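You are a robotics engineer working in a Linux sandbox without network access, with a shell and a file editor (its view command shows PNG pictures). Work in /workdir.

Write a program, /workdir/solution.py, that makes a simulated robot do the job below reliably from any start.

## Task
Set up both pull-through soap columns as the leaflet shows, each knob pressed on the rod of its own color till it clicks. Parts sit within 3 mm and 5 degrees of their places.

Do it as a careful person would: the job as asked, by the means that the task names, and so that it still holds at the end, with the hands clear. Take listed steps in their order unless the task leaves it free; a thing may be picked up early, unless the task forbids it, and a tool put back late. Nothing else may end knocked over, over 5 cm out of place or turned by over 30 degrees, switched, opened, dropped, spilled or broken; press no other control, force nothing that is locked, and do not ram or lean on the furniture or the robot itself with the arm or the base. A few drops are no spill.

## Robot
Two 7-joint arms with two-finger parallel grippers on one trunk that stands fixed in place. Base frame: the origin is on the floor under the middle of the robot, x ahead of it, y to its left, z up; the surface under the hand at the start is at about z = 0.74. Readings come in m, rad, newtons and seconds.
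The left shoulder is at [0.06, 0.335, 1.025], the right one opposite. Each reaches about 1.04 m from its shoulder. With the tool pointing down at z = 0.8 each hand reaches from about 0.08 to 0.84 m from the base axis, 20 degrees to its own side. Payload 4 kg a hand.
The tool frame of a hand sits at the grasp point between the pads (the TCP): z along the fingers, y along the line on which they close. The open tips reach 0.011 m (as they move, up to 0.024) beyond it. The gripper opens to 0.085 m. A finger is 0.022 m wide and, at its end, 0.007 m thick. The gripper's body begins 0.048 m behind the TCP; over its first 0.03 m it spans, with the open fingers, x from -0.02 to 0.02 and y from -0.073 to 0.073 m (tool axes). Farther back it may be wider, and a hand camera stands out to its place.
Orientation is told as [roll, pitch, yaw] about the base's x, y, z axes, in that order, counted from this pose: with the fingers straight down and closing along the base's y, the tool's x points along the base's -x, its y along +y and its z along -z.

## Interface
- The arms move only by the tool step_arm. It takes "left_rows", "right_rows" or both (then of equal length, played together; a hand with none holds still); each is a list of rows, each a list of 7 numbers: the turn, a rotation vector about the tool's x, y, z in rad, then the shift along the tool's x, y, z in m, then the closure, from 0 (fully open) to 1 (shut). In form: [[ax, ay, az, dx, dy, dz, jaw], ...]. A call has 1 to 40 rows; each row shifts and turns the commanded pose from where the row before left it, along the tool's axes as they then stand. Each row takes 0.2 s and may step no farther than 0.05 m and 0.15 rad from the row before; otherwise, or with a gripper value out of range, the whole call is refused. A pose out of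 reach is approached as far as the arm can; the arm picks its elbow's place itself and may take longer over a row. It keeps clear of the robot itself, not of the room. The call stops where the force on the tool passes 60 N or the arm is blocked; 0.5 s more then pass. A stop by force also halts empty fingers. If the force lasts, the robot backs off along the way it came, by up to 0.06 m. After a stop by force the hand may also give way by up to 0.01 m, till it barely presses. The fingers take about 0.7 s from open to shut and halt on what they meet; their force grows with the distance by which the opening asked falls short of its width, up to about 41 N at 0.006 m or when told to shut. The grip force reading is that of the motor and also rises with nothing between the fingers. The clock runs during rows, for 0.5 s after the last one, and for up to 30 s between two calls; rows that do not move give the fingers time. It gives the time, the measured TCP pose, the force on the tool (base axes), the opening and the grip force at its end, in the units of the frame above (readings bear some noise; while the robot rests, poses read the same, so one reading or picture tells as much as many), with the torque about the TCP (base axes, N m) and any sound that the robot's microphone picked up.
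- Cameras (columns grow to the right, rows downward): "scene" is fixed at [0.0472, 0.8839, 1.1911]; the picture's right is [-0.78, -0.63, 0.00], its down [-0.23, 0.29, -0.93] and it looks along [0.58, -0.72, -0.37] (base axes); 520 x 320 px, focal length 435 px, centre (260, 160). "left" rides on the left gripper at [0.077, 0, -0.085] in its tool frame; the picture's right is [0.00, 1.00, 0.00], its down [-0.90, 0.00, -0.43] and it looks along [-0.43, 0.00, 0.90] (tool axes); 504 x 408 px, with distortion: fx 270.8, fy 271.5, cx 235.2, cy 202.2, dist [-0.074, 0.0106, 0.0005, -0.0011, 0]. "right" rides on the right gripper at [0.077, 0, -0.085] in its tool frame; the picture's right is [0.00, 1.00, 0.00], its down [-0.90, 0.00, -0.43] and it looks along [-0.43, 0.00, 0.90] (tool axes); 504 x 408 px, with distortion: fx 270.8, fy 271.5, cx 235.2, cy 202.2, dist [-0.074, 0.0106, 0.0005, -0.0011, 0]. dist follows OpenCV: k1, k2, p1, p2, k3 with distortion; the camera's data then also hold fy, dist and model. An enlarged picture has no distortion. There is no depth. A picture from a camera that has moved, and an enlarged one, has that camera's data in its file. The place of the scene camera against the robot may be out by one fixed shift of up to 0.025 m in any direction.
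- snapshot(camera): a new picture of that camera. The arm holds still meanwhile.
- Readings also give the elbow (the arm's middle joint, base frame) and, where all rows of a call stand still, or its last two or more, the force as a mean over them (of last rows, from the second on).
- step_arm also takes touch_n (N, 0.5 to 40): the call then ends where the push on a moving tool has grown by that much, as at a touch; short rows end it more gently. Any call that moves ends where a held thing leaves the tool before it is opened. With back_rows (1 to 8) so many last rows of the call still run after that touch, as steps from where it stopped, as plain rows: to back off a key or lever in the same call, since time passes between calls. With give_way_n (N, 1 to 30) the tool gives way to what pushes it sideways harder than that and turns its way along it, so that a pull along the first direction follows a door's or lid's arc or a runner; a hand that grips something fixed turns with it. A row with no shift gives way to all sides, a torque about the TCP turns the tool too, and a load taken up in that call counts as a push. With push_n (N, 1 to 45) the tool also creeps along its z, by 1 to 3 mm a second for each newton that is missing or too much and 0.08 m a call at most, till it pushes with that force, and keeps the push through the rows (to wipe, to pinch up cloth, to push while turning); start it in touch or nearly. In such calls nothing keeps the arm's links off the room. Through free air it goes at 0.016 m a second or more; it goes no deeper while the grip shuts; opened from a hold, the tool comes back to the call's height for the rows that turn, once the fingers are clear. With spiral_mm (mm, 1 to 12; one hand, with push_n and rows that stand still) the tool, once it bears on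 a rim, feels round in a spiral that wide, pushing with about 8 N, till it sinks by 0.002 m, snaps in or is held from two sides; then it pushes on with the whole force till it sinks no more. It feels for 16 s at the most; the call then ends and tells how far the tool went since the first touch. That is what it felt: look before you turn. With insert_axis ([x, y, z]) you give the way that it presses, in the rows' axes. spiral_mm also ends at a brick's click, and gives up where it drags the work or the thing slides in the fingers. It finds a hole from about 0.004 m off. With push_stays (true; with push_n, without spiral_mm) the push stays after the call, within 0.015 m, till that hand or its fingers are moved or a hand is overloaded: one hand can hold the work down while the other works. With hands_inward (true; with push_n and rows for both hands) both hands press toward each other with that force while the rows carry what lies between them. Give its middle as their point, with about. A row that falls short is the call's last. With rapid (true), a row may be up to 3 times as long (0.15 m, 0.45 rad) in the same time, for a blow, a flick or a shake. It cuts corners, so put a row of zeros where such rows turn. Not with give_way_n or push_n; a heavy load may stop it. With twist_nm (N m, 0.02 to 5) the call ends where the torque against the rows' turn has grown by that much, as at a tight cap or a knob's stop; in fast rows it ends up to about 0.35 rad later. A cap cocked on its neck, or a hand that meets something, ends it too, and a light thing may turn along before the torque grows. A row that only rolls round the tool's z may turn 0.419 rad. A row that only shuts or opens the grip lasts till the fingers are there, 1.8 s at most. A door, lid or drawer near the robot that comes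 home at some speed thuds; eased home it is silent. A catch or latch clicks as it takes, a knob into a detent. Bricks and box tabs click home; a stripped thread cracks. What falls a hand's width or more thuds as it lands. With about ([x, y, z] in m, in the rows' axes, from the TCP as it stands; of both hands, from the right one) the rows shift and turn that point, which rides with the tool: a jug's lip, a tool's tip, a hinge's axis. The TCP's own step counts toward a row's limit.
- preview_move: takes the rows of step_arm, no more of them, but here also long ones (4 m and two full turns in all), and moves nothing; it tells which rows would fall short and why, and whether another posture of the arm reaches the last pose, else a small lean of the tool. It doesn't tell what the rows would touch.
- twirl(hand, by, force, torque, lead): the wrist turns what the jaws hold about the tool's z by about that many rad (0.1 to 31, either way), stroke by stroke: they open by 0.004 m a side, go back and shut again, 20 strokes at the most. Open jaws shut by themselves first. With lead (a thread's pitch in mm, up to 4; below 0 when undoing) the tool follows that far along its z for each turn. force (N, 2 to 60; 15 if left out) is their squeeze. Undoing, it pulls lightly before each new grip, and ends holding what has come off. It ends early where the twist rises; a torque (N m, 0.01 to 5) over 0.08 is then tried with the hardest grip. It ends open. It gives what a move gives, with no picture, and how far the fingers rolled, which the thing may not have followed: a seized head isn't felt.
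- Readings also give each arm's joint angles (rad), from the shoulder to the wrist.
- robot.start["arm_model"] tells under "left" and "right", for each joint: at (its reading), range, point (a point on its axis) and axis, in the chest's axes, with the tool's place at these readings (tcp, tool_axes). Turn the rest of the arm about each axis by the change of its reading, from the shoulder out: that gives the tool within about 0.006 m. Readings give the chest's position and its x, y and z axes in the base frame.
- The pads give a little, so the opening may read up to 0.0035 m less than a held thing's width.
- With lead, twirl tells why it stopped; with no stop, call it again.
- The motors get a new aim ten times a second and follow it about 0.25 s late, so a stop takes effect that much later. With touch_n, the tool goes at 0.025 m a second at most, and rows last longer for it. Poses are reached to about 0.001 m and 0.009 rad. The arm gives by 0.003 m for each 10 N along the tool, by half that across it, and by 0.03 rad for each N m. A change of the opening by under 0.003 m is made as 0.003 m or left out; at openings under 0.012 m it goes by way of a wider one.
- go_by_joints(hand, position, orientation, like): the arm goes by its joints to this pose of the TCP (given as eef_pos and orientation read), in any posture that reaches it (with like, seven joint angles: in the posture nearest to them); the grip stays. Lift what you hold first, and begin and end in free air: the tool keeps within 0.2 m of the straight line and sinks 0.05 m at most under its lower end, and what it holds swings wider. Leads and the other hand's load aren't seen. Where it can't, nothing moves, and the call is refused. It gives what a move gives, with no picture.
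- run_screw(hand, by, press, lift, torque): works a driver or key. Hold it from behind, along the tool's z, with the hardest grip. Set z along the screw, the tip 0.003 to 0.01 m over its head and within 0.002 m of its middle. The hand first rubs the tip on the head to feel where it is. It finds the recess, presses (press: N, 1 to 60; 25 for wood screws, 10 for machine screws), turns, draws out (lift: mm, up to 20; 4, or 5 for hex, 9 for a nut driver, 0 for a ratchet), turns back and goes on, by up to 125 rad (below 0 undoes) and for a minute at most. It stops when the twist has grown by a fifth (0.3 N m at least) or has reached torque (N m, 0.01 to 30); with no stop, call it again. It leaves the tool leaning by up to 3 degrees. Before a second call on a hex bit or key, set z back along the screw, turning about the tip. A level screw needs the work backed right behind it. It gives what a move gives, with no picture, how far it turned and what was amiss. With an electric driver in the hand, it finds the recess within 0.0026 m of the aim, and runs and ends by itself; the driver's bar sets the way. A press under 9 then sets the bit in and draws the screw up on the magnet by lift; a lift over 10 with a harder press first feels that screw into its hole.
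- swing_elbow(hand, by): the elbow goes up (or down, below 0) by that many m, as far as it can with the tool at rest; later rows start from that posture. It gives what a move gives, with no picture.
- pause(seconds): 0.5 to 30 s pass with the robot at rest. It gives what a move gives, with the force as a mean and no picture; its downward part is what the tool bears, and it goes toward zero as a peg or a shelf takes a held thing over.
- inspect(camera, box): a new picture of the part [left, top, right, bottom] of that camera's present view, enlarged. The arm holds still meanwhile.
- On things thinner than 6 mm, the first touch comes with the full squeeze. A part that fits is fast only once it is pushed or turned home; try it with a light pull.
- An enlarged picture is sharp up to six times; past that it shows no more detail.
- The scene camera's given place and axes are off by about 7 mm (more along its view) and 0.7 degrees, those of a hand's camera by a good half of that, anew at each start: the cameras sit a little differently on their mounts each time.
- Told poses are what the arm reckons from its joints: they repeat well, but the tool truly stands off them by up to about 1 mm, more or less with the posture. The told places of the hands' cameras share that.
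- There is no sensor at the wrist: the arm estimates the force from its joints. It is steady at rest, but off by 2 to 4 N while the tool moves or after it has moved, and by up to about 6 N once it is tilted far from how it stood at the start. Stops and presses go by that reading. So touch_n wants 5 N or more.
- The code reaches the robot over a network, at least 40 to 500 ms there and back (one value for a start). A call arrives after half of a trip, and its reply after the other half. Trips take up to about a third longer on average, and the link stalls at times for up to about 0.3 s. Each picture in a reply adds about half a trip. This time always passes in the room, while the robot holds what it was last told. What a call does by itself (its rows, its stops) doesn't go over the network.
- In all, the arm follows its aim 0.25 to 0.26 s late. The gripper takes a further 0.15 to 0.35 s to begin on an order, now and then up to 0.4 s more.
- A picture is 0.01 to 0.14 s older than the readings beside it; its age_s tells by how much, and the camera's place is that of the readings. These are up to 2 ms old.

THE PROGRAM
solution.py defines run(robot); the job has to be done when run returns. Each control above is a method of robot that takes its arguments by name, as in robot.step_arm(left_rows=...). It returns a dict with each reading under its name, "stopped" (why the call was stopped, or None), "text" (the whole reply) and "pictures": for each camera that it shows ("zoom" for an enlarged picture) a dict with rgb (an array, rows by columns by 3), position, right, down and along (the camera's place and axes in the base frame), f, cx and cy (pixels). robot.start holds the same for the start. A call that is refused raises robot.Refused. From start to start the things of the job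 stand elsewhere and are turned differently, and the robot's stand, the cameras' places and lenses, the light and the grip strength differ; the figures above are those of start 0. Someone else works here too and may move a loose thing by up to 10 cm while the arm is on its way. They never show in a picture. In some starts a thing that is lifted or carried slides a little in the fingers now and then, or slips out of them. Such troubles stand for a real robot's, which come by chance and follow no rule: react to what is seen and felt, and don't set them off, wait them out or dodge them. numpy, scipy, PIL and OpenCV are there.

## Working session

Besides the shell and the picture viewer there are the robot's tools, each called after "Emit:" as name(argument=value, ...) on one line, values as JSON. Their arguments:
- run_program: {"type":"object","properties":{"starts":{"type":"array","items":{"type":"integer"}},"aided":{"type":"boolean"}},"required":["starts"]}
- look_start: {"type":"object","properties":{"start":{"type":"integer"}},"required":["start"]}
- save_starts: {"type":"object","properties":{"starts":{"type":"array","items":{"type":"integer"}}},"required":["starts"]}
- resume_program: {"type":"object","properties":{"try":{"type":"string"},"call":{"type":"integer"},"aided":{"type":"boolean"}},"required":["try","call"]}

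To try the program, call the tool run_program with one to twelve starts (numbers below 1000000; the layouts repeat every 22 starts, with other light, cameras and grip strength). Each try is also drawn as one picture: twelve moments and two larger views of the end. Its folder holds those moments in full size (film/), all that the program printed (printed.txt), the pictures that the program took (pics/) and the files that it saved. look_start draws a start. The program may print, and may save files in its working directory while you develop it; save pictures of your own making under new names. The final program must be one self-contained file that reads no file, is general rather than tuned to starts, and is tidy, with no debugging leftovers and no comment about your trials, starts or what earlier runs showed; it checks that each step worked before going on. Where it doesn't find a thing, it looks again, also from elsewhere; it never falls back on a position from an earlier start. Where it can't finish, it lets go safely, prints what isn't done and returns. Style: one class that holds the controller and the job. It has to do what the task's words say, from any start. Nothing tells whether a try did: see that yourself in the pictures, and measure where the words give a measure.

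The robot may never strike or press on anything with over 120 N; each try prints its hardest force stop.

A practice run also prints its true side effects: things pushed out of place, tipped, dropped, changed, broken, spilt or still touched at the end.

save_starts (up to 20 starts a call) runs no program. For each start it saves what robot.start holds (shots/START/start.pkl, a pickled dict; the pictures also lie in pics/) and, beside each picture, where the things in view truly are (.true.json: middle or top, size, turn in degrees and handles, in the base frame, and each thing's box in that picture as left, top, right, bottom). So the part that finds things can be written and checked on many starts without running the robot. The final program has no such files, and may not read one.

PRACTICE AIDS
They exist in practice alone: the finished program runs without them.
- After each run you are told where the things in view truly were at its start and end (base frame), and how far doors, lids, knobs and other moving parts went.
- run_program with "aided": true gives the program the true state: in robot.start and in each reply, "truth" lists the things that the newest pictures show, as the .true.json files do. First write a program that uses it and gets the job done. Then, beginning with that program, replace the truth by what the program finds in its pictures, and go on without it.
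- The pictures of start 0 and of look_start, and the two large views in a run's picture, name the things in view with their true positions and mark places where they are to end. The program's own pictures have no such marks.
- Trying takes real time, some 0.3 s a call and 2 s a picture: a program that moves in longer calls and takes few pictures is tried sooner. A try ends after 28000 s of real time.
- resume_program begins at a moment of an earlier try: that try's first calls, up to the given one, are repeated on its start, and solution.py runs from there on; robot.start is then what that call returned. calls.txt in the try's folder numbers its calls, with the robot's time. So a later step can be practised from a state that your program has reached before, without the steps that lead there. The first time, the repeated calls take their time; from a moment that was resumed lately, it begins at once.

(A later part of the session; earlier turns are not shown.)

```bash
cd /workdir && cat dev/wrap.py && cat dev/build.py && (OMP_NUM_THREADS=1 timeout 500 python dev/mock.py 1 2>&1 | tail -20)
```

```text
# ================= DEV ONLY =================
import pickle as _pk, time as _tm, traceback as _tb, sys as _sys
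_D = Record(log=open('log.txt', 'w', buffering=1), ev=[], n=0, t0=_tm.time(), job=None, truth=[], seen={}, depth=0)
def _say(*a): print(f"{_D.job.readings['clock'] if _D.job else 0:6.1f}", *a, file=_D.log)
def _ps(p): return None if p is None else f"{(p[:3,3]*1e3).round(1).tolist()} t{np.degrees(tilt_of(p)):.1f} h{np.degrees(heading_of(p)):.1f}"
class _Proxy:
    def __init__(s, r): s._r = r; s.start = r.start; s.Refused = r.Refused; s.calls = 0
    def __getattr__(s, name):
        def f(**k):
            s.calls += 1
            try: r = getattr(s._r, name)(**k)
            except s._r.Refused as e: _say('REFUSED', name, e); raise
            if r.get('truth'):
                _D.truth = r['truth']
                for t in _D.truth:
                    old = _D.seen.setdefault(t['name'], []); c = np.array([*t['centre'], t.get('tilt', 0) / 1000])
                    if not any(np.linalg.norm(c - o) < 0.004 for o in old) and not any(a.load and a.load.kind in t['name'] for a in (_D.job.arms if _D.job else [])):
                        if _D.job.surveys and _D.job.arms[0].mount is not None: _say('  TRUTH', t['name'], t['centre'], t.get('tilt'))
                        old.append(c)
            if name == 'inspect': _D.n += 1
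            elif name == 'preview_move':
                if 'every row' not in r['text']: _say('  preview', r['text'][:200].replace('\n', ' '))
            else:
                h = 'left' if 'left_rows' in k or k.get('hand') == 'left' else 'right'
                extra = [l for l in r['text'].split('\n') if not l.startswith(('clock', 'left', 'right', 'chest'))]
                _say(f"  #{s.calls} {h[0]} n{len(k.get(h+'_rows', []))}", {a: b for a, b in k.items() if 'rows' not in a} or '', (np.array(r[h+'_eef_pos'])*1e3).round(1).tolist(), 'F', list(map(float,r[h+'_wrist_force'])), 'w', round(r[h+'_width']*1e3, 1), 'j', np.round(r[h+'_joint angles'], 1).tolist(), *extra, *[l[:90] for l in r['text'].split('\n') if 'out of reach' in l])
            return r
        return f
_nv = new_view
def new_view(picture, hand, blockers):
    v = _nv(picture, hand, blockers); v.index = _D.n; return v
_fit = fit
def _lite(t): return dict(kind=t.kind, colour=t.colour, pose=t.pose, solids=t.shape.solids if t.kind == 'hand' else None)
_D.views = {}
def fit(thing, views, others, doubt):
    r = _fit(thing, views, others, doubt)
    f = _sys._getframe(1)
    while f.f_code.co_name.startswith('<'): f = f.f_back
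    for v in views: _D.views[v.index] = dict(told=v.told, camera=v.camera, f=v.f, middle=v.middle, gray=v.gray, hand=v.hand, blockers=[_lite(b) for b in v.blockers], rgb=cv2.imencode('.png', v.rgb)[1] if v.index not in _D.views else _D.views[v.index]['rgb'])
    _D.ev.append(dict(who=f.f_code.co_name, clock=_D.job.readings['clock'], start=_lite(thing), pose=r.pose, match=r.match, evidence=r.evidence, views=[v.index for v in views], others=[_lite(o) for o in others], doubt=doubt, truth=[t for t in _D.truth if thing.kind in t['name']]))
    if f.f_code.co_name in ('locate_stand', 'entries', 'sits_in_place', 'calibrate', 'is_yoke_level', 'check_seated'):
        rel = inverse(_D.job.stand.pose) @ r.pose
        _say(f'  fit[{len(_D.ev)-1}]', f.f_code.co_name, thing.kind, f'm{r.match:.2f}', 'rel', _ps(rel))
    return r
def _wrap(name, after):
    old = getattr(ColumnSetup, name)
    def f(self, *a, **k):
        t = _tm.process_time(); r = old(self, *a, **k); m = after(self, r, *a)
        if m is not None: _say(name, m, f'[{_tm.process_time()-t:.1f}s ev{len(_D.ev)}]')
        return r
    setattr(ColumnSetup, name, f)
_wrap('survey', lambda s, r: ''.join(f"\n   {t.kind} {t.colour} m{t.match:.2f} {_ps(t.pose)}" for t in s.things))
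_wrap('calibrate', lambda s, r, a: f"{a.name} {(a.mount[:3,3]*1e3).round(1)} {(rotation_vector(a.mount[:3,:3])*1e3).round(1)} {_ps(s.stand.pose)}")
def _err(t):
    c = [q for q in _D.truth if t.kind in q['name'] and 'board' not in q['name'] and not (t.kind == 'rod' and 'guide' in q['name'])]
    if not c: return ''
    q = min(c, key=lambda q: np.linalg.norm(centre_of(t) - q['centre']))
    return f" ERR {((centre_of(t) - q['centre']) * 1e3).round().astype(int).tolist()} tilt {q.get('tilt')}"
_wrap('measure', lambda s, r, p, v: f"{p.kind} m{r.match:.2f} {_ps(r.pose)}" + _err(r))
_wrap('find', lambda s, r, p, v, *a: f"{p.kind} m{r.match:.2f} {_ps(r.pose)}" if r else f'{p.kind} NONE')
_wrap('plan', lambda s, r, p, st, _: f"{p.kind} {r.arm.name} cost {r.cost:.2f} lean {np.degrees(tilt_of(r.hold@frame(DOWN))):.0f} open {r.opening*1e3:.0f} roll {roll_of(r.arm,r.pick):.1f}->{roll_of(r.arm,r.place):.1f} {'seat' if r.goal.step else 'spot '+_ps(r.goal.pose)}" if r else 'NONE')
_wrap('measure_load', lambda s, r, a: f"{a.load.kind} m{max(e['match'] for e in _D.ev[-22:] if e['who']=='measure_load' and e['clock']==_D.ev[-1]['clock']):.2f} in tool {_ps(frame(DOWN)@inverse(a.hold))}" + _err(a.load))
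_wrap('sits_in_place', lambda s, r, a, st: f"{st.kind} {r}")
_rel = ColumnSetup.release
def _release(self, arm, *a):
    _say('release', arm.load.kind, 'rel', _ps(inverse(self.stand.pose) @ arm.load.pose)); return _rel(self, arm, *a)
ColumnSetup.release = _release
_adv = ColumnSetup.advance
def _advance(self, step):
    _say('=== advance', step.kind, step.colour, step.pocket, f'real {_tm.time()-_D.t0:.0f}')
    try: return _adv(self, step)
    except Exception as e: _say('TROUBLE', repr(e), '' if isinstance(e, RuntimeError) else _tb.format_exc()); raise
ColumnSetup.advance = _advance
_en = ColumnSetup.entries
def _entries(self, arm, step):
    r = _en(self, arm, step)
    if step.kind == 'tube' and _DEV.get('offset') and step.attempts == 1:
        a = _D.g.uniform(0, 6.28); r[0] = r[0] + np.array([np.cos(a), np.sin(a), 0]) * _DEV['offset'] * MM; _say('FORCED OFFSET', np.degrees(a - heading_of(self.stand.pose)).round() % 360)
    return r
ColumnSetup.entries = _entries
import resource as _rs, os as _os
_pt = ColumnSetup.place_things
def _place(self, things, views, keep=False):
    if not keep and self.surveys > 1 and len(things) > 5:
        _pk.dump(dict(things=self.things, table=self.table, steps=self.steps, truth=_D.truth, views=[Record(**{**vars(v), 'edges': None, 'rgb': cv2.imencode('.png', v.rgb)[1]}) for v in views]), open(f'survey{self.surveys}.pkl', 'wb'))
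    return _pt(self, things, views, keep)
ColumnSetup.place_things = _place
_mv = ColumnSetup.move
def _move(self, arm, goal, *a):
    # forced drops for practice
    k = next((i for i, st in enumerate(self.steps) if not st.done), -1)
    if arm.load and k in _D.drops and _sys._getframe(1).f_code.co_name == 'insert':
        _D.cut = _D.drops.pop(k)
    return _mv(self, arm, goal, *a)
ColumnSetup.move = _move
_rows = as_rows
def as_rows(start, poses, jaw):
    rows = _rows(start, poses, jaw)
    if _D.cut is not None:
        at = int(_D.cut * len(rows)); _D.cut = None; rows = rows[:at + 4]
        w = HANDLING[next(a for a in _D.job.arms if a.load).load.kind].width * MM
        for r in rows[at:]: r[6] = 1 - (w + 0.012) / 0.085
        rows += [[0.] * 6 + [rows[-1][6]]] * 3; _say('FORCED DROP')
    return rows
def run(robot):
    _g = np.random.default_rng(int(abs(np.sum(robot.start['right_eef_pos'])) * 1e4) + _DEV.get('seed', 0)); _D.cut = None; _D.g = _g
    _D.drops = {int(k): _g.uniform(*_DEV.get('when', (0.25, 0.8))) for k in _g.permutation(_DEV.get('among', 11))[:_DEV.get('drops', 0)]}
    try:
        _D.job = ColumnSetup(_Proxy(robot))
        if _DEV.get('steps'): _D.job.steps = _D.job.steps[:_DEV['steps']]
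        _D.job.run()
    except Exception: print(_tb.format_exc()[-900:]); _say(_tb.format_exc())
    finally:
        _pk.dump((_D.ev, _D.views), open('ev.pkl', 'wb')); _say(f"END real {_tm.time()-_D.t0:.0f} cpu {_tm.process_time():.0f} rss {_rs.getrusage(0).ru_maxrss//1024}")
import sys
s=open('/workdir/src/a_vision.py').read()+open('/workdir/src/b_job.py').read()
open('/workdir/src/full.py','w').write(s)
if 'final' not in sys.argv:
    opt={a.split('=')[0]:eval(a.split('=')[1]) for a in sys.argv[1:]}
    s+=f'\n_DEV = {opt!r}\n'+open('/workdir/dev/wrap.py').read()
open('/workdir/solution.py','w').write(s)
compile(s,'solution.py','exec')
Both columns are set up.
1 cR0/0.0 cL0/0.0 yL0/0.7 tL0/0.0 tR0/0.1 rR0/0.0 rL0/0.1 gL12/0.7 gR0/0.1 kR0/0.7 kR0/0.7 sim 300 cpu 11 reach 0.677
```

```bash
cd /workdir && python dev/build.py offset=1.8 drops=1 "among=[5,6,7,8,9,10]" seed=3 && tail -c 300 solution.py | head -3; grep -n "^_DEV" solution.py
```

```text
teps[:_DEV['steps']]
        _D.job.run()
    except Exception: print(_tb.format_exc()[-900:]); _say(_tb.format_exc())
1765:_DEV = {'offset': 1.8, 'drops': 1, 'among': [5, 6, 7, 8, 9, 10], 'seed': 3}
```

Emit:
run_program(starts=[1,5,17,18,20,21,3,6], aided=true)

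```text
start 1: the program ran to its end; ended at 1000 s after 569 calls; force stops 0; side effects: none; picture: runs/017_start1/film.png
truly, at the start (base frame, m): column stand middle [0.562, -0.046, 0.777], turned 152.0 degrees; double ring yoke middle [0.603, 0.255, 0.75], turned -91.0 degrees; end cup middle [0.42, 0.227, 0.756], turned 1.0 degrees; column tube middle [0.452, 0.36, 0.791], turned -179.0 degrees; pink disc rod middle [0.342, 0.196, 0.809], turned -43.0 degrees; spoked rod guide middle [0.365, 0.308, 0.753], turned 168.0 degrees; end cup middle [0.408, -0.214, 0.756], turned 116.0 degrees; column tube middle [0.579, -0.199, 0.79], turned -175.0 degrees; teal disc rod middle [0.455, -0.312, 0.809], turned 173.0 degrees; spoked rod guide middle [0.365, -0.439, 0.752], turned 49.0 degrees; pink knob middle [0.629, -0.318, 0.757], turned 77.0 degrees; teal knob middle [0.643, -0.232, 0.757], turned 178.0 degrees; left column parts board middle [0.491, 0.258, 0.746], turned -91.0 degrees; right column parts board middle [0.49, -0.32, 0.746], turned -90.0 degrees
truly, at the end (base frame, m): column stand middle [0.562, -0.046, 0.777], turned 152.0 degrees; double ring yoke middle [0.563, -0.045, 0.81], turned -28.0 degrees; end cup middle [0.505, -0.016, 0.767], turned 1.0 degrees; column tube middle [0.506, -0.016, 0.806], turned -178.0 degrees; pink disc rod middle [0.506, -0.015, 0.824], turned -41.0 degrees; spoked rod guide middle [0.506, -0.015, 0.852], turned 168.0 degrees; end cup middle [0.619, -0.075, 0.767], turned 115.0 degrees; column tube middle [0.619, -0.074, 0.806], turned 13.0 degrees; teal disc rod middle [0.618, -0.073, 0.824], turned 173.0 degrees; spoked rod guide middle [0.619, -0.074, 0.852], turned 52.0 degrees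; pink knob middle [0.506, -0.015, 0.888], turned 81.0 degrees; teal knob middle [0.618, -0.073, 0.888], turned 63.0 degrees; right column parts board middle [0.49, -0.32, 0.746], turned -90.0 degrees; left column parts board middle [0.491, 0.258, 0.746], turned -91.0 degrees
Mishap: the tube slipped out of the right hand.
Mishap: the guide slipped out of the right hand.
Mishap: the knob slipped out of the right hand.
Both columns are set up.

start 5: the program ran to its end; ended at 1343 s after 726 calls; force stops 0; side effects: none; picture: runs/017_start5/film.png
truly, at the start (base frame, m): column stand middle [0.571, -0.023, 0.777], turned 87.0 degrees; double ring yoke middle [0.65, 0.276, 0.75], turned 179.0 degrees; end cup middle [0.37, 0.255, 0.756], turned -180.0 degrees; column tube middle [0.337, 0.149, 0.789], turned 122.0 degrees; pink disc rod middle [0.496, 0.206, 0.809], turned -85.0 degrees; spoked rod guide middle [0.358, 0.35, 0.753], turned -58.0 degrees; end cup middle [0.638, -0.406, 0.756], turned -162.0 degrees; column tube middle [0.477, -0.416, 0.791], turned -81.0 degrees; teal disc rod middle [0.585, -0.225, 0.809], turned -110.0 degrees; spoked rod guide middle [0.379, -0.439, 0.752], turned -144.0 degrees; pink knob middle [0.507, -0.202, 0.755], turned -90.0 degrees; teal knob middle [0.548, -0.308, 0.757], turned -144.0 degrees; right column parts board middle [0.49, -0.32, 0.746], turned -90.0 degrees; left column parts board middle [0.492, 0.256, 0.746], turned -85.0 degrees
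truly, at the end (base frame, m): column stand middle [0.571, -0.023, 0.777], turned 87.0 degrees; double ring yoke middle [0.572, -0.023, 0.81], turned 86.0 degrees; end cup middle [0.576, 0.041, 0.767], turned -179.0 degrees; column tube middle [0.576, 0.04, 0.806], turned 121.0 degrees; pink disc rod middle [0.53, 0.061, 0.768], turned -3.0 degrees; spoked rod guide middle [0.358, 0.35, 0.753], turned -58.0 degrees; end cup middle [0.568, -0.086, 0.767], turned -162.0 degrees; column tube middle [0.568, -0.086, 0.806], turned -82.0 degrees; teal disc rod middle [0.567, -0.085, 0.824], turned -110.0 degrees; spoked rod guide middle [0.379, -0.439, 0.752], turned -144.0 degrees; pink knob middle [0.507, -0.202, 0.755], turned -90.0 degrees; teal knob middle [0.548, -0.308, 0.757], turned -144.0 degrees; right column parts board middle [0.49, -0.32, 0.746], turned -90.0 degrees; left column parts board middle [0.492, 0.256, 0.746], turned -85.0 degrees
Mishap: the yoke slipped out of the left hand.
Mishap: the rod slipped out of the left hand.
Mishap: the rod is no longer where it was.
Mishap: the rod was not found.
Mishap: the rod is no longer where it was.
Mishap: the rod is no longer where it was.
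Mishap: the rod is no longer where it was.
Mishap: no hand can take the rod from where it is.
Mishap: the rod is no longer where it was.
Mishap: no hand can take the rod from where it is.
Mishap: no hand can take the rod from where it is.
Mishap: the rod is no longer where it was.
Mishap: the rod is no longer where it was.
Not done: pink rod, white guide, white guide, teal knob, pink knob.

start 17: the program ran to its end; ended at 842 s after 464 calls; force stops 0; side effects: none; picture: runs/017_start17/film.png
truly, at the start (base frame, m): column stand middle [0.516, -0.087, 0.777], turned -14.0 degrees; double ring yoke middle [0.568, 0.264, 0.75], turned -104.0 degrees; end cup middle [0.282, 0.204, 0.754], turned -71.0 degrees; column tube middle [0.368, 0.186, 0.791], turned 60.0 degrees; pink disc rod middle [0.446, 0.121, 0.809], turned -150.0 degrees; spoked rod guide middle [0.602, 0.115, 0.751], turned -99.0 degrees; end cup middle [0.32, -0.306, 0.756], turned -122.0 degrees; column tube middle [0.554, -0.257, 0.791], turned 24.0 degrees; teal disc rod middle [0.451, -0.276, 0.809], turned -22.0 degrees; spoked rod guide middle [0.323, -0.465, 0.753], turned -127.0 degrees; pink knob middle [0.541, -0.371, 0.757], turned -46.0 degrees; teal knob middle [0.599, -0.43, 0.754], turned -86.0 degrees; right column parts board middle [0.441, -0.363, 0.746], turned -69.0 degrees; left column parts board middle [0.449, 0.223, 0.746], turned -92.0 degrees; column mould leaflet middle [0.81, -0.186, 0.873], turned -99.0 degrees
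truly, at the end (base frame, m): column stand middle [0.516, -0.087, 0.777], turned -14.0 degrees; double ring yoke middle [0.515, -0.087, 0.81], turned -14.0 degrees; end cup middle [0.454, -0.071, 0.767], turned -73.0 degrees; column tube middle [0.453, -0.071, 0.806], turned 60.0 degrees; pink disc rod middle [0.452, -0.07, 0.824], turned -151.0 degrees; spoked rod guide middle [0.452, -0.071, 0.852], turned -100.0 degrees; end cup middle [0.578, -0.102, 0.767], turned -106.0 degrees; column tube middle [0.577, -0.102, 0.806], turned 24.0 degrees; teal disc rod middle [0.577, -0.103, 0.824], turned -27.0 degrees; spoked rod guide middle [0.577, -0.102, 0.852], turned -127.0 degrees; pink knob middle [0.452, -0.07, 0.888], turned -178.0 degrees; teal knob middle [0.577, -0.103, 0.888], turned -84.0 degrees; right column parts board middle [0.441, -0.363, 0.746], turned -69.0 degrees; left column parts board middle [0.449, 0.223, 0.746], turned -92.0 degrees
Mishap: the guide slipped out of the left hand.
Mishap: the knob slipped out of the right hand.
Both columns are set up.

start 18: the program ran to its end; ended at 753 s after 422 calls; force stops 0; side effects: none; picture: runs/017_start18/film.png
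truly, at the start (base frame, m): column stand middle [0.577, 0.059, 0.777], turned -34.0 degrees; double ring yoke middle [0.691, 0.344, 0.75], turned 133.0 degrees; end cup middle [0.379, 0.246, 0.755], turned 72.0 degrees; column tube middle [0.53, 0.429, 0.789], turned -32.0 degrees; pink disc rod middle [0.542, 0.256, 0.809], turned -92.0 degrees; spoked rod guide middle [0.381, 0.346, 0.752], turned -170.0 degrees; end cup middle [0.388, -0.179, 0.756], turned -124.0 degrees; column tube middle [0.665, -0.382, 0.791], turned 145.0 degrees; teal disc rod middle [0.616, -0.25, 0.809], turned -101.0 degrees; spoked rod guide middle [0.401, -0.307, 0.753], turned -116.0 degrees; pink knob middle [0.694, -0.236, 0.757], turned -81.0 degrees; teal knob middle [0.577, -0.374, 0.757], turned 89.0 degrees; right column parts board middle [0.541, -0.281, 0.746], turned -93.0 degrees; left column parts board middle [0.543, 0.306, 0.746], turned -92.0 degrees
truly, at the end (base frame, m): column stand middle [0.577, 0.059, 0.777], turned -34.0 degrees; double ring yoke middle [0.577, 0.059, 0.81], turned 145.0 degrees; end cup middle [0.525, 0.095, 0.767], turned 72.0 degrees; column tube middle [0.525, 0.095, 0.806], turned -71.0 degrees; pink disc rod middle [0.526, 0.095, 0.824], turned -92.0 degrees; spoked rod guide middle [0.526, 0.095, 0.852], turned -169.0 degrees; end cup middle [0.63, 0.023, 0.767], turned -124.0 degrees; column tube middle [0.629, 0.022, 0.806], turned 145.0 degrees; teal disc rod middle [0.629, 0.022, 0.824], turned -101.0 degrees; spoked rod guide middle [0.629, 0.022, 0.852], turned -109.0 degrees; pink knob middle [0.526, 0.095, 0.888], turned 1.0 degrees; teal knob middle [0.629, 0.022, 0.888], turned 89.0 degrees; left column parts board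 middle [0.543, 0.306, 0.746], turned -92.0 degrees; right column parts board middle [0.541, -0.281, 0.746], turned -93.0 degrees
Mishap: the knob slipped out of the right hand.
Both columns are set up.

start 20: the program ran to its end; ended at 1128 s after 817 calls; force stops 0; side effects: none; picture: runs/017_start20/film.png
truly, at the start (base frame, m): column stand middle [0.48, 0.054, 0.777], turned -135.0 degrees; double ring yoke middle [0.601, 0.422, 0.75], turned 130.0 degrees; end cup middle [0.378, 0.362, 0.756], turned -105.0 degrees; column tube middle [0.375, 0.468, 0.791], turned 85.0 degrees; pink disc rod middle [0.466, 0.293, 0.809], turned -71.0 degrees; spoked rod guide middle [0.293, 0.478, 0.752], turned 154.0 degrees; end cup middle [0.324, -0.21, 0.756], turned -115.0 degrees; column tube middle [0.595, -0.284, 0.791], turned 76.0 degrees; teal disc rod middle [0.48, -0.121, 0.809], turned -43.0 degrees; spoked rod guide middle [0.327, -0.317, 0.753], turned 160.0 degrees; pink knob middle [0.484, -0.34, 0.755], turned -108.0 degrees; teal knob middle [0.285, -0.11, 0.754], turned -111.0 degrees; right column parts board middle [0.449, -0.22, 0.746], turned -92.0 degrees; left column parts board middle [0.45, 0.39, 0.746], turned -92.0 degrees
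truly, at the end (base frame, m): column stand middle [0.48, 0.054, 0.777], turned -135.0 degrees; double ring yoke middle [0.48, 0.054, 0.81], turned 45.0 degrees; end cup middle [0.524, 0.099, 0.767], turned -105.0 degrees; column tube middle [0.524, 0.099, 0.806], turned 85.0 degrees; pink disc rod middle [0.524, 0.098, 0.824], turned -71.0 degrees; spoked rod guide middle [0.524, 0.098, 0.852], turned 154.0 degrees; end cup middle [0.435, 0.009, 0.767], turned -115.0 degrees; column tube middle [0.435, 0.01, 0.806], turned 76.0 degrees; teal disc rod middle [0.434, 0.01, 0.824], turned -41.0 degrees; spoked rod guide middle [0.435, 0.01, 0.852], turned 161.0 degrees; pink knob middle [0.525, 0.002, 0.752], turned -97.0 degrees; teal knob middle [0.434, 0.01, 0.888], turned -110.0 degrees; left column parts board middle [0.45, 0.39, 0.746], turned -92.0 degrees; thumb nut middle [0.518, -0.768, 0.746], turned -90.0 degrees; thumb nut middle [0.592, -0.768, 0.746], turned -90.0 degrees
Mishap: the knob slipped out of the right hand.
Mishap: no hand can take the knob from where it is.
Mishap: no hand can take the knob from where it is.
Mishap: no hand can take the knob from where it is.
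Mishap: no hand can take the knob from where it is.
Mishap: no hand can take the knob from where it is.
Mishap: no hand can take the knob from where it is.
Mishap: no hand can take the knob from where it is.
Mishap: no hand can take the knob from where it is.
Mishap: no hand can take the knob from where it is.
Mishap: no hand can take the knob from where it is.
Mishap: no hand can take the knob from where it is.
Not done: pink knob.

start 21: the program ran to its end; ended at 650 s after 493 calls; force stops 0; side effects: none; picture: runs/017_start21/film.png
truly, at the start (base frame, m): column stand middle [0.483, -0.004, 0.777], turned 148.0 degrees; double ring yoke middle [0.584, 0.232, 0.75], turned -98.0 degrees; end cup middle [0.32, 0.219, 0.756], turned -33.0 degrees; column tube middle [0.489, 0.348, 0.791], turned -52.0 degrees; pink disc rod middle [0.405, 0.276, 0.809], turned -178.0 degrees; spoked rod guide middle [0.32, 0.339, 0.753], turned 41.0 degrees; end cup middle [0.553, -0.433, 0.756], turned 160.0 degrees; column tube middle [0.282, -0.274, 0.79], turned -44.0 degrees; teal disc rod middle [0.592, -0.266, 0.809], turned 111.0 degrees; spoked rod guide middle [0.326, -0.396, 0.753], turned 0.0 degrees; pink knob middle [0.504, -0.314, 0.757], turned -40.0 degrees; teal knob middle [0.53, -0.363, 0.757], turned 77.0 degrees; right column parts board middle [0.455, -0.337, 0.746], turned -83.0 degrees; left column parts board middle [0.463, 0.314, 0.746], turned -95.0 degrees
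truly, at the end (base frame, m): column stand middle [0.483, -0.004, 0.777], turned 148.0 degrees; double ring yoke middle [0.484, -0.004, 0.81], turned -32.0 degrees; end cup middle [0.43, 0.03, 0.767], turned -33.0 degrees; column tube middle [0.429, 0.03, 0.806], turned -52.0 degrees; pink disc rod middle [0.43, 0.031, 0.824], turned -177.0 degrees; spoked rod guide middle [0.43, 0.031, 0.852], turned 163.0 degrees; end cup middle [0.538, -0.037, 0.767], turned 174.0 degrees; column tube middle [0.538, -0.037, 0.806], turned -42.0 degrees; teal disc rod middle [0.538, -0.036, 0.824], turned 113.0 degrees; spoked rod guide middle [0.538, -0.036, 0.852], turned 0.0 degrees; pink knob middle [0.43, 0.031, 0.888], turned -38.0 degrees; teal knob middle [0.538, -0.036, 0.888], turned 77.0 degrees; right column parts board middle [0.455, -0.337, 0.746], turned -83.0 degrees; left column parts board middle [0.463, 0.314, 0.746], turned -95.0 degrees
Mishap: the yoke slipped out of the left hand.
Mishap: the guide slipped out of the left hand.
Both columns are set up.

start 3: the program ran to its end; ended at 551 s after 394 calls; force stops 0; side effects: none; picture: runs/017_start3/film.png
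truly, at the start (base frame, m): column stand middle [0.593, -0.04, 0.777], turned -2.0 degrees; double ring yoke middle [0.688, 0.313, 0.75], turned 96.0 degrees; end cup middle [0.418, 0.141, 0.755], turned 67.0 degrees; column tube middle [0.482, 0.371, 0.791], turned -101.0 degrees; pink disc rod middle [0.515, 0.18, 0.809], turned 103.0 degrees; spoked rod guide middle [0.394, 0.355, 0.753], turned 37.0 degrees; end cup middle [0.39, -0.268, 0.755], turned 151.0 degrees; column tube middle [0.697, -0.275, 0.791], turned 155.0 degrees; teal disc rod middle [0.454, -0.387, 0.809], turned 46.0 degrees; spoked rod guide middle [0.645, -0.369, 0.753], turned -86.0 degrees; pink knob middle [0.518, -0.413, 0.757], turned -59.0 degrees; teal knob middle [0.622, -0.215, 0.757], turned -46.0 degrees; right column parts board middle [0.554, -0.304, 0.746], turned -86.0 degrees; left column parts board middle [0.534, 0.293, 0.746], turned -74.0 degrees
truly, at the end (base frame, m): column stand middle [0.593, -0.04, 0.777], turned -2.0 degrees; double ring yoke middle [0.593, -0.039, 0.81], turned 178.0 degrees; end cup middle [0.53, -0.037, 0.767], turned 53.0 degrees; column tube middle [0.53, -0.037, 0.806], turned -101.0 degrees; pink disc rod middle [0.53, -0.037, 0.824], turned 104.0 degrees; spoked rod guide middle [0.53, -0.037, 0.852], turned 38.0 degrees; end cup middle [0.658, -0.042, 0.767], turned 165.0 degrees; column tube middle [0.658, -0.041, 0.806], turned 155.0 degrees; teal disc rod middle [0.658, -0.041, 0.824], turned 61.0 degrees; spoked rod guide middle [0.658, -0.041, 0.852], turned -86.0 degrees; pink knob middle [0.53, -0.037, 0.888], turned -60.0 degrees; teal knob middle [0.658, -0.041, 0.888], turned -46.0 degrees; left column parts board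 middle [0.534, 0.293, 0.746], turned -74.0 degrees; right column parts board middle [0.554, -0.304, 0.746], turned -86.0 degrees
Mishap: the knob slipped out of the right hand.
Both columns are set up.

start 6: the program ran to its end; ended at 594 s after 406 calls; force stops 0; side effects: none; picture: runs/017_start6/film.png
truly, at the start (base frame, m): column stand middle [0.573, 0.121, 0.777], turned 108.0 degrees; double ring yoke middle [0.633, 0.478, 0.75], turned -122.0 degrees; end cup middle [0.388, 0.301, 0.756], turned 105.0 degrees; column tube middle [0.488, 0.505, 0.791], turned 56.0 degrees; pink disc rod middle [0.506, 0.352, 0.809], turned -88.0 degrees; spoked rod guide middle [0.593, 0.324, 0.753], turned -157.0 degrees; end cup middle [0.395, -0.083, 0.756], turned -178.0 degrees; column tube middle [0.577, -0.188, 0.791], turned -32.0 degrees; teal disc rod middle [0.563, -0.075, 0.809], turned -4.0 degrees; spoked rod guide middle [0.369, -0.256, 0.752], turned 170.0 degrees; pink knob middle [0.641, -0.069, 0.757], turned -152.0 degrees; teal knob middle [0.462, -0.229, 0.757], turned 7.0 degrees; right column parts board middle [0.527, -0.16, 0.746], turned -89.0 degrees; left column parts board middle [0.504, 0.402, 0.746], turned -88.0 degrees
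truly, at the end (base frame, m): column stand middle [0.573, 0.121, 0.777], turned 108.0 degrees; double ring yoke middle [0.573, 0.121, 0.81], turned -72.0 degrees; end cup middle [0.555, 0.182, 0.767], turned 105.0 degrees; column tube middle [0.554, 0.181, 0.806], turned 56.0 degrees; pink disc rod middle [0.555, 0.181, 0.824], turned -88.0 degrees; spoked rod guide middle [0.554, 0.181, 0.852], turned 166.0 degrees; end cup middle [0.593, 0.06, 0.767], turned -178.0 degrees; column tube middle [0.593, 0.06, 0.806], turned -32.0 degrees; teal disc rod middle [0.592, 0.059, 0.824], turned -3.0 degrees; spoked rod guide middle [0.592, 0.06, 0.852], turned -154.0 degrees; pink knob middle [0.555, 0.181, 0.888], turned -137.0 degrees; teal knob middle [0.592, 0.059, 0.888], turned 7.0 degrees; left column parts board middle [0.504, 0.402, 0.746], turned -88.0 degrees; thumb nut middle [0.568, -0.718, 0.746], turned -90.0 degrees; thumb nut middle [0.642, -0.718, 0.746], turned -90.0 degrees
Mishap: the guide slipped out of the left hand.
Both columns are set up.
```

```bash
cd /workdir && ls runs/017_start5 runs/017_start5/film; grep -E "TROUBLE|FORCED|TRUTH|END|measure |plan |find " runs/017_start5/log.txt | awk '$1>380' | cut -c1-170 | head -60
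```

```text
runs/017_start5:
calls.txt
ev.pkl
film
film.png
log.txt
pics
printed.txt
solution.py
survey10.pkl
survey11.pkl
survey12.pkl
survey13.pkl
survey2.pkl
survey3.pkl
survey4.pkl
survey5.pkl
survey6.pkl
survey7.pkl
survey8.pkl
survey9.pkl

runs/017_start5/film:
00_0s.png
01_46s.png
02_82s.png
03_159s.png
04_225s.png
05_292s.png
06_410s.png
07_518s.png
08_718s.png
09_1050s.png
10_1180s.png
11_1343s.png
 389.3   TRUTH column tube [0.568, -0.086, 0.806] 0
 392.4 plan rod right cost 0.00 lean 0 open 25 roll 1.2->1.5 seat [0.2s ev217]
 396.0 measure rod m0.78 [586.8, -226.3, 745.3] t0.2 h-0.0 ERR [2, -1, -1] tilt 0 [0.2s ev222]
 396.0 plan rod right cost 0.00 lean 0 open 25 roll 1.2->1.5 seat [0.2s ev222]
 398.6 measure rod m0.77 [586.8, -226.5, 745.6] t0.1 h-0.0 ERR [2, -1, -1] tilt 0 [0.2s ev226]
 398.6 plan rod right cost 0.00 lean 0 open 25 roll 1.2->1.5 seat [0.3s ev226]
 420.6   TRUTH teal disc rod [0.567, -0.085, 0.824] 0
 428.5 plan rod left cost 0.00 lean 0 open 25 roll 1.3->1.5 seat [0.2s ev233]
 431.9 measure rod m0.77 [496.6, 207.5, 747.3] t0.3 h0.0 ERR [0, 1, 1] tilt 0 [0.2s ev236]
 431.9 plan rod left cost 0.01 lean 0 open 25 roll 1.3->1.5 seat [0.2s ev236]
 434.3 measure rod m0.80 [496.8, 207.6, 746.8] t0.4 h0.0 ERR [1, 1, 0] tilt 0 [0.1s ev239]
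 434.3 plan rod left cost 0.01 lean 0 open 25 roll 1.3->1.5 seat [0.3s ev239]
 441.8 FORCED DROP
 445.2 TROUBLE RuntimeError('the rod slipped out of the left hand') 
 445.2   TRUTH pink disc rod [0.53, 0.061, 0.768] 90
 483.4 find rod m0.64 [535.2, 123.6, 765.9] t89.8 h-114.1 [28.4s ev279]
 483.4 plan NONE [0.8s ev284]
 521.9 measure rod m0.72 [534.9, 125.0, 762.5] t89.8 h-116.9 ERR [2, 2, -5] tilt 90 [0.2s ev286]
 521.9 find rod NONE [16.3s ev293]
 521.9 TROUBLE RuntimeError('the rod is no longer where it was') 
 574.6 find rod NONE [29.3s ev333]
 574.6 TROUBLE RuntimeError('the rod was not found') 
 646.2 find rod m0.63 [535.9, 123.1, 768.0] t88.5 h-105.9 [28.2s ev377]
 646.2 plan NONE [0.7s ev382]
 684.6 measure rod m0.70 [535.2, 124.9, 762.9] t89.9 h177.3 ERR [2, 1, -5] tilt 90 [0.6s ev390]
 684.6 find rod NONE [16.7s ev397]
 684.6 TROUBLE RuntimeError('the rod is no longer where it was') 
 740.0 find rod m0.66 [532.1, 123.2, 765.5] t87.5 h-75.7 [30.2s ev437]
 740.0 plan NONE [0.8s ev442]
 778.5 measure rod m0.71 [535.4, 124.9, 762.5] t89.8 h-7.8 ERR [2, 1, -5] tilt 90 [0.6s ev450]
 778.5 find rod NONE [16.7s ev457]
 778.5 TROUBLE RuntimeError('the rod is no longer where it was') 
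 845.2 find rod m0.63 [535.9, 124.2, 766.3] t89.9 h-176.5 [29.6s ev499]
 845.2 plan NONE [0.8s ev504]
 883.6 measure rod m0.71 [535.5, 124.9, 762.6] t89.9 h-28.8 ERR [2, 1, -5] tilt 90 [0.5s ev512]
 883.6 find rod NONE [16.2s ev519]
 883.6 TROUBLE RuntimeError('the rod is no longer where it was') 
 938.6 find rod m0.62 [535.7, 123.3, 766.9] t88.9 h-107.1 [30.6s ev559]
 938.6 plan NONE [0.9s ev564]
 977.1 measure rod m0.75 [534.4, 124.1, 765.1] t90.0 h-3.8 ERR [1, 1, -3] tilt 90 [0.6s ev572]
 977.1 plan NONE [0.9s ev572]
 977.1 TROUBLE RuntimeError('no hand can take the rod from where it is') 
1015.5 plan NONE [0.8s ev596]
1027.9 measure rod m0.71 [534.6, 124.1, 765.3] t90.1 h-0.8 ERR [1, 1, -3] tilt 90 [0.7s ev604]
1027.9 find rod NONE [17.4s ev611]
1027.9 TROUBLE RuntimeError('the rod is no longer where it was') 
1083.8 find rod m0.65 [533.7, 123.7, 767.0] t88.6 h-122.8 [28.9s ev651]
1083.8 plan NONE [0.9s ev656]
1122.2 measure rod m0.75 [533.7, 123.6, 767.0] t90.2 h176.5 ERR [0, 0, -1] tilt 90 [0.5s ev664]
1122.2 plan NONE [0.8s ev664]
1122.2 TROUBLE RuntimeError('no hand can take the rod from where it is') 
1162.1 plan NONE [0.8s ev688]
1175.1 measure rod m0.74 [534.7, 123.9, 765.0] t90.0 h177.0 ERR [1, 0, -3] tilt 90 [0.6s ev696]
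1175.1 plan NONE [0.8s ev696]
1175.1 TROUBLE RuntimeError('no hand can take the rod from where it is') 
1214.8 plan NONE [0.8s ev720]
1227.2 measure rod m0.72 [535.3, 124.6, 762.8] t89.8 h177.3 ERR [2, 1, -5] tilt 90 [0.6s ev728]
1227.2 find rod NONE [16.3s ev735]
1227.2 TROUBLE RuntimeError('the rod is no longer where it was') 
1283.1 find rod m0.72 [531.7, 124.7, 769.3] t90.8 h53.3 [29.3s ev775]
```

```bash
cd /workdir && grep -E "TROUBLE|FORCED|TRUTH|END|measure |plan |find " runs/017_start20/log.txt | tail -60 | cut -c1-170 | head -30; for s in 1 5 17 18 20 21 3 6; do echo == $s; grep -E "FORCED OFF|is_yoke_level" runs/017_start$s/log.txt | awk '{printf "%s ", ($2=="FORCED") ? "\n"$0" :" : $(NF-1)}'; echo; done
```

```text
 539.9 plan knob left cost 1.29 lean 0 open 42 roll 2.3->1.7 seat [0.3s ev315]
 545.0 measure knob m0.90 [287.9, -110.0, 742.1] t18.1 h0.2 ERR [0, 0, -2] tilt 18 [1.3s ev333]
 545.0 plan knob left cost 1.62 lean 0 open 42 roll 1.5->0.9 seat [0.4s ev333]
 550.5 measure knob m0.89 [288.0, -110.3, 743.5] t16.4 h0.3 ERR [0, 0, 0] tilt 18 [1.3s ev352]
 550.5 plan knob left cost 1.33 lean 0 open 42 roll 1.5->0.9 seat [0.5s ev352]
 573.9   TRUTH teal knob [0.434, 0.01, 0.888] 0
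 581.7 plan knob right cost 0.83 lean 0 open 42 roll 0.8->1.8 seat [0.2s ev357]
 584.2 measure knob m0.84 [484.0, -334.3, 744.4] t21.1 h-0.8 ERR [0, 2, -1] tilt 22 [1.3s ev375]
 584.2 plan knob right cost 0.84 lean 0 open 42 roll 0.7->1.8 seat [0.3s ev375]
 588.2 measure knob m0.80 [484.1, -334.3, 744.6] t21.1 h-0.9 ERR [0, 2, -1] tilt 22 [1.3s ev393]
 588.2 plan knob right cost 0.83 lean 0 open 42 roll 0.7->1.8 seat [0.6s ev393]
 596.9 FORCED DROP
 601.5 TROUBLE RuntimeError('the knob slipped out of the right hand') 
 601.5   TRUTH pink knob [0.525, 0.002, 0.752] 98
 640.8 find knob m0.53 [513.0, 1.6, 751.2] t95.4 h177.8 [34.4s ev436]
 640.8 plan NONE [0.5s ev437]
 677.9 measure knob m0.78 [512.6, 3.1, 754.9] t98.6 h179.4 ERR [-2, 0, 1] tilt 98 [1.5s ev456]
 677.9 plan NONE [0.5s ev456]
 677.9 TROUBLE RuntimeError('no hand can take the knob from where it is') 
 708.6 plan NONE [0.5s ev467]
 721.6 measure knob m0.77 [512.7, 2.9, 755.2] t98.6 h-179.9 ERR [-2, 0, 2] tilt 98 [1.4s ev486]
 721.6 plan NONE [0.4s ev486]
 721.6 TROUBLE RuntimeError('no hand can take the knob from where it is') 
 753.0 plan NONE [0.4s ev497]
 766.2 measure knob m0.78 [512.6, 3.1, 755.1] t98.5 h-179.8 ERR [-2, 0, 2] tilt 98 [1.4s ev516]
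 766.2 plan NONE [0.4s ev516]
 766.2 TROUBLE RuntimeError('no hand can take the knob from where it is') 
 796.9 plan NONE [0.5s ev527]
 809.6 measure knob m0.79 [512.6, 2.9, 755.4] t98.6 h169.4 ERR [-2, 0, 2] tilt 98 [1.3s ev546]
 809.6 plan NONE [0.4s ev546]
== 1

 285.0 FORCED OFFSET 175.0 : t2.9 t5.8 t14.7 t29.2 t1.8 t5.9 t9.6 t22.5 t0.6 t1.0 t1.2 t1.5 t0.3 t0.1 t0.4 t1.0 t0.2 t0.2 t0.6 t1.0 t0.4 t0.7 t1.3 t1.9 t0.5 t0.7 t1.1 t8.7 t0.6 t0.8 t1.2 t2.9 
== 5

 326.3 FORCED OFFSET 306.0 : t0.3 t0.6 t1.1 t3.7 t0.1 t0.5 t1.0 t5.5 t0.3 t0.5 t1.8 t5.5 
 371.3 FORCED OFFSET 97.0 : t0.2 t0.2 t0.5 t11.2 t0.1 t0.1 t0.5 t11.1 t0.1 t0.3 t0.5 t12.7 
== 17

 297.5 FORCED OFFSET 117.0 : t0.3 t0.2 t1.0 t1.6 t0.2 t0.2 t0.8 t1.7 t0.1 t0.3 t0.7 t1.8 
 351.4 FORCED OFFSET 295.0 : t0.1 t0.2 t0.5 t5.5 t0.2 t0.3 t0.4 t6.8 t0.2 t0.3 t0.4 t1.6 
== 18

 295.5 FORCED OFFSET 298.0 : t0.2 t0.6 t1.1 t2.0 t0.2 t0.8 t1.3 t2.4 t0.6 t0.8 t1.5 t2.5 
 349.7 FORCED OFFSET 108.0 : t0.1 t0.4 t4.7 t4.7 t0.2 t0.6 t3.8 t4.5 t0.3 t0.6 t1.7 t8.3 
== 20

 330.6 FORCED OFFSET 340.0 : t0.6 t0.5 t0.5 t10.3 t0.6 t0.5 t0.5 t9.6 t0.6 t0.6 t0.5 t5.3 
 374.6 FORCED OFFSET 66.0 : t0.3 t0.3 t2.6 t11.6 t0.4 t0.4 t3.3 t9.3 t0.3 t0.3 t3.5 t15.1 
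== 21

 279.8 FORCED OFFSET 335.0 : t0.2 t0.5 t0.9 t3.4 t0.4 t0.7 t1.3 t7.3 t0.1 t0.7 t1.2 t7.1 
 318.2 FORCED OFFSET 190.0 : t0.3 t0.2 t6.6 t12.8 t0.2 t0.1 t4.3 t15.6 t0.2 t0.2 t3.9 t14.6 
== 3

 232.9 FORCED OFFSET 108.0 : t0.5 t0.4 t1.3 t4.0 t0.2 t0.6 t3.7 t5.4 t0.7 t0.8 t3.1 t8.0 
 275.6 FORCED OFFSET 352.0 : t0.2 t0.2 t0.2 t8.8 t0.2 t0.2 t0.5 t6.7 t0.2 t0.2 t0.2 t4.9 
== 6

 240.5 FORCED OFFSET 138.0 : t0.1 t0.2 t0.7 t1.1 t0.4 t0.6 t0.9 t1.8 t0.0 t0.3 t0.7 t2.1 
 285.0 FORCED OFFSET 339.0 : t0.7 t0.6 t1.0 t4.2 t0.4 t0.6 t3.3 t3.4 t0.6 t0.7 t2.6 t7.5 
```

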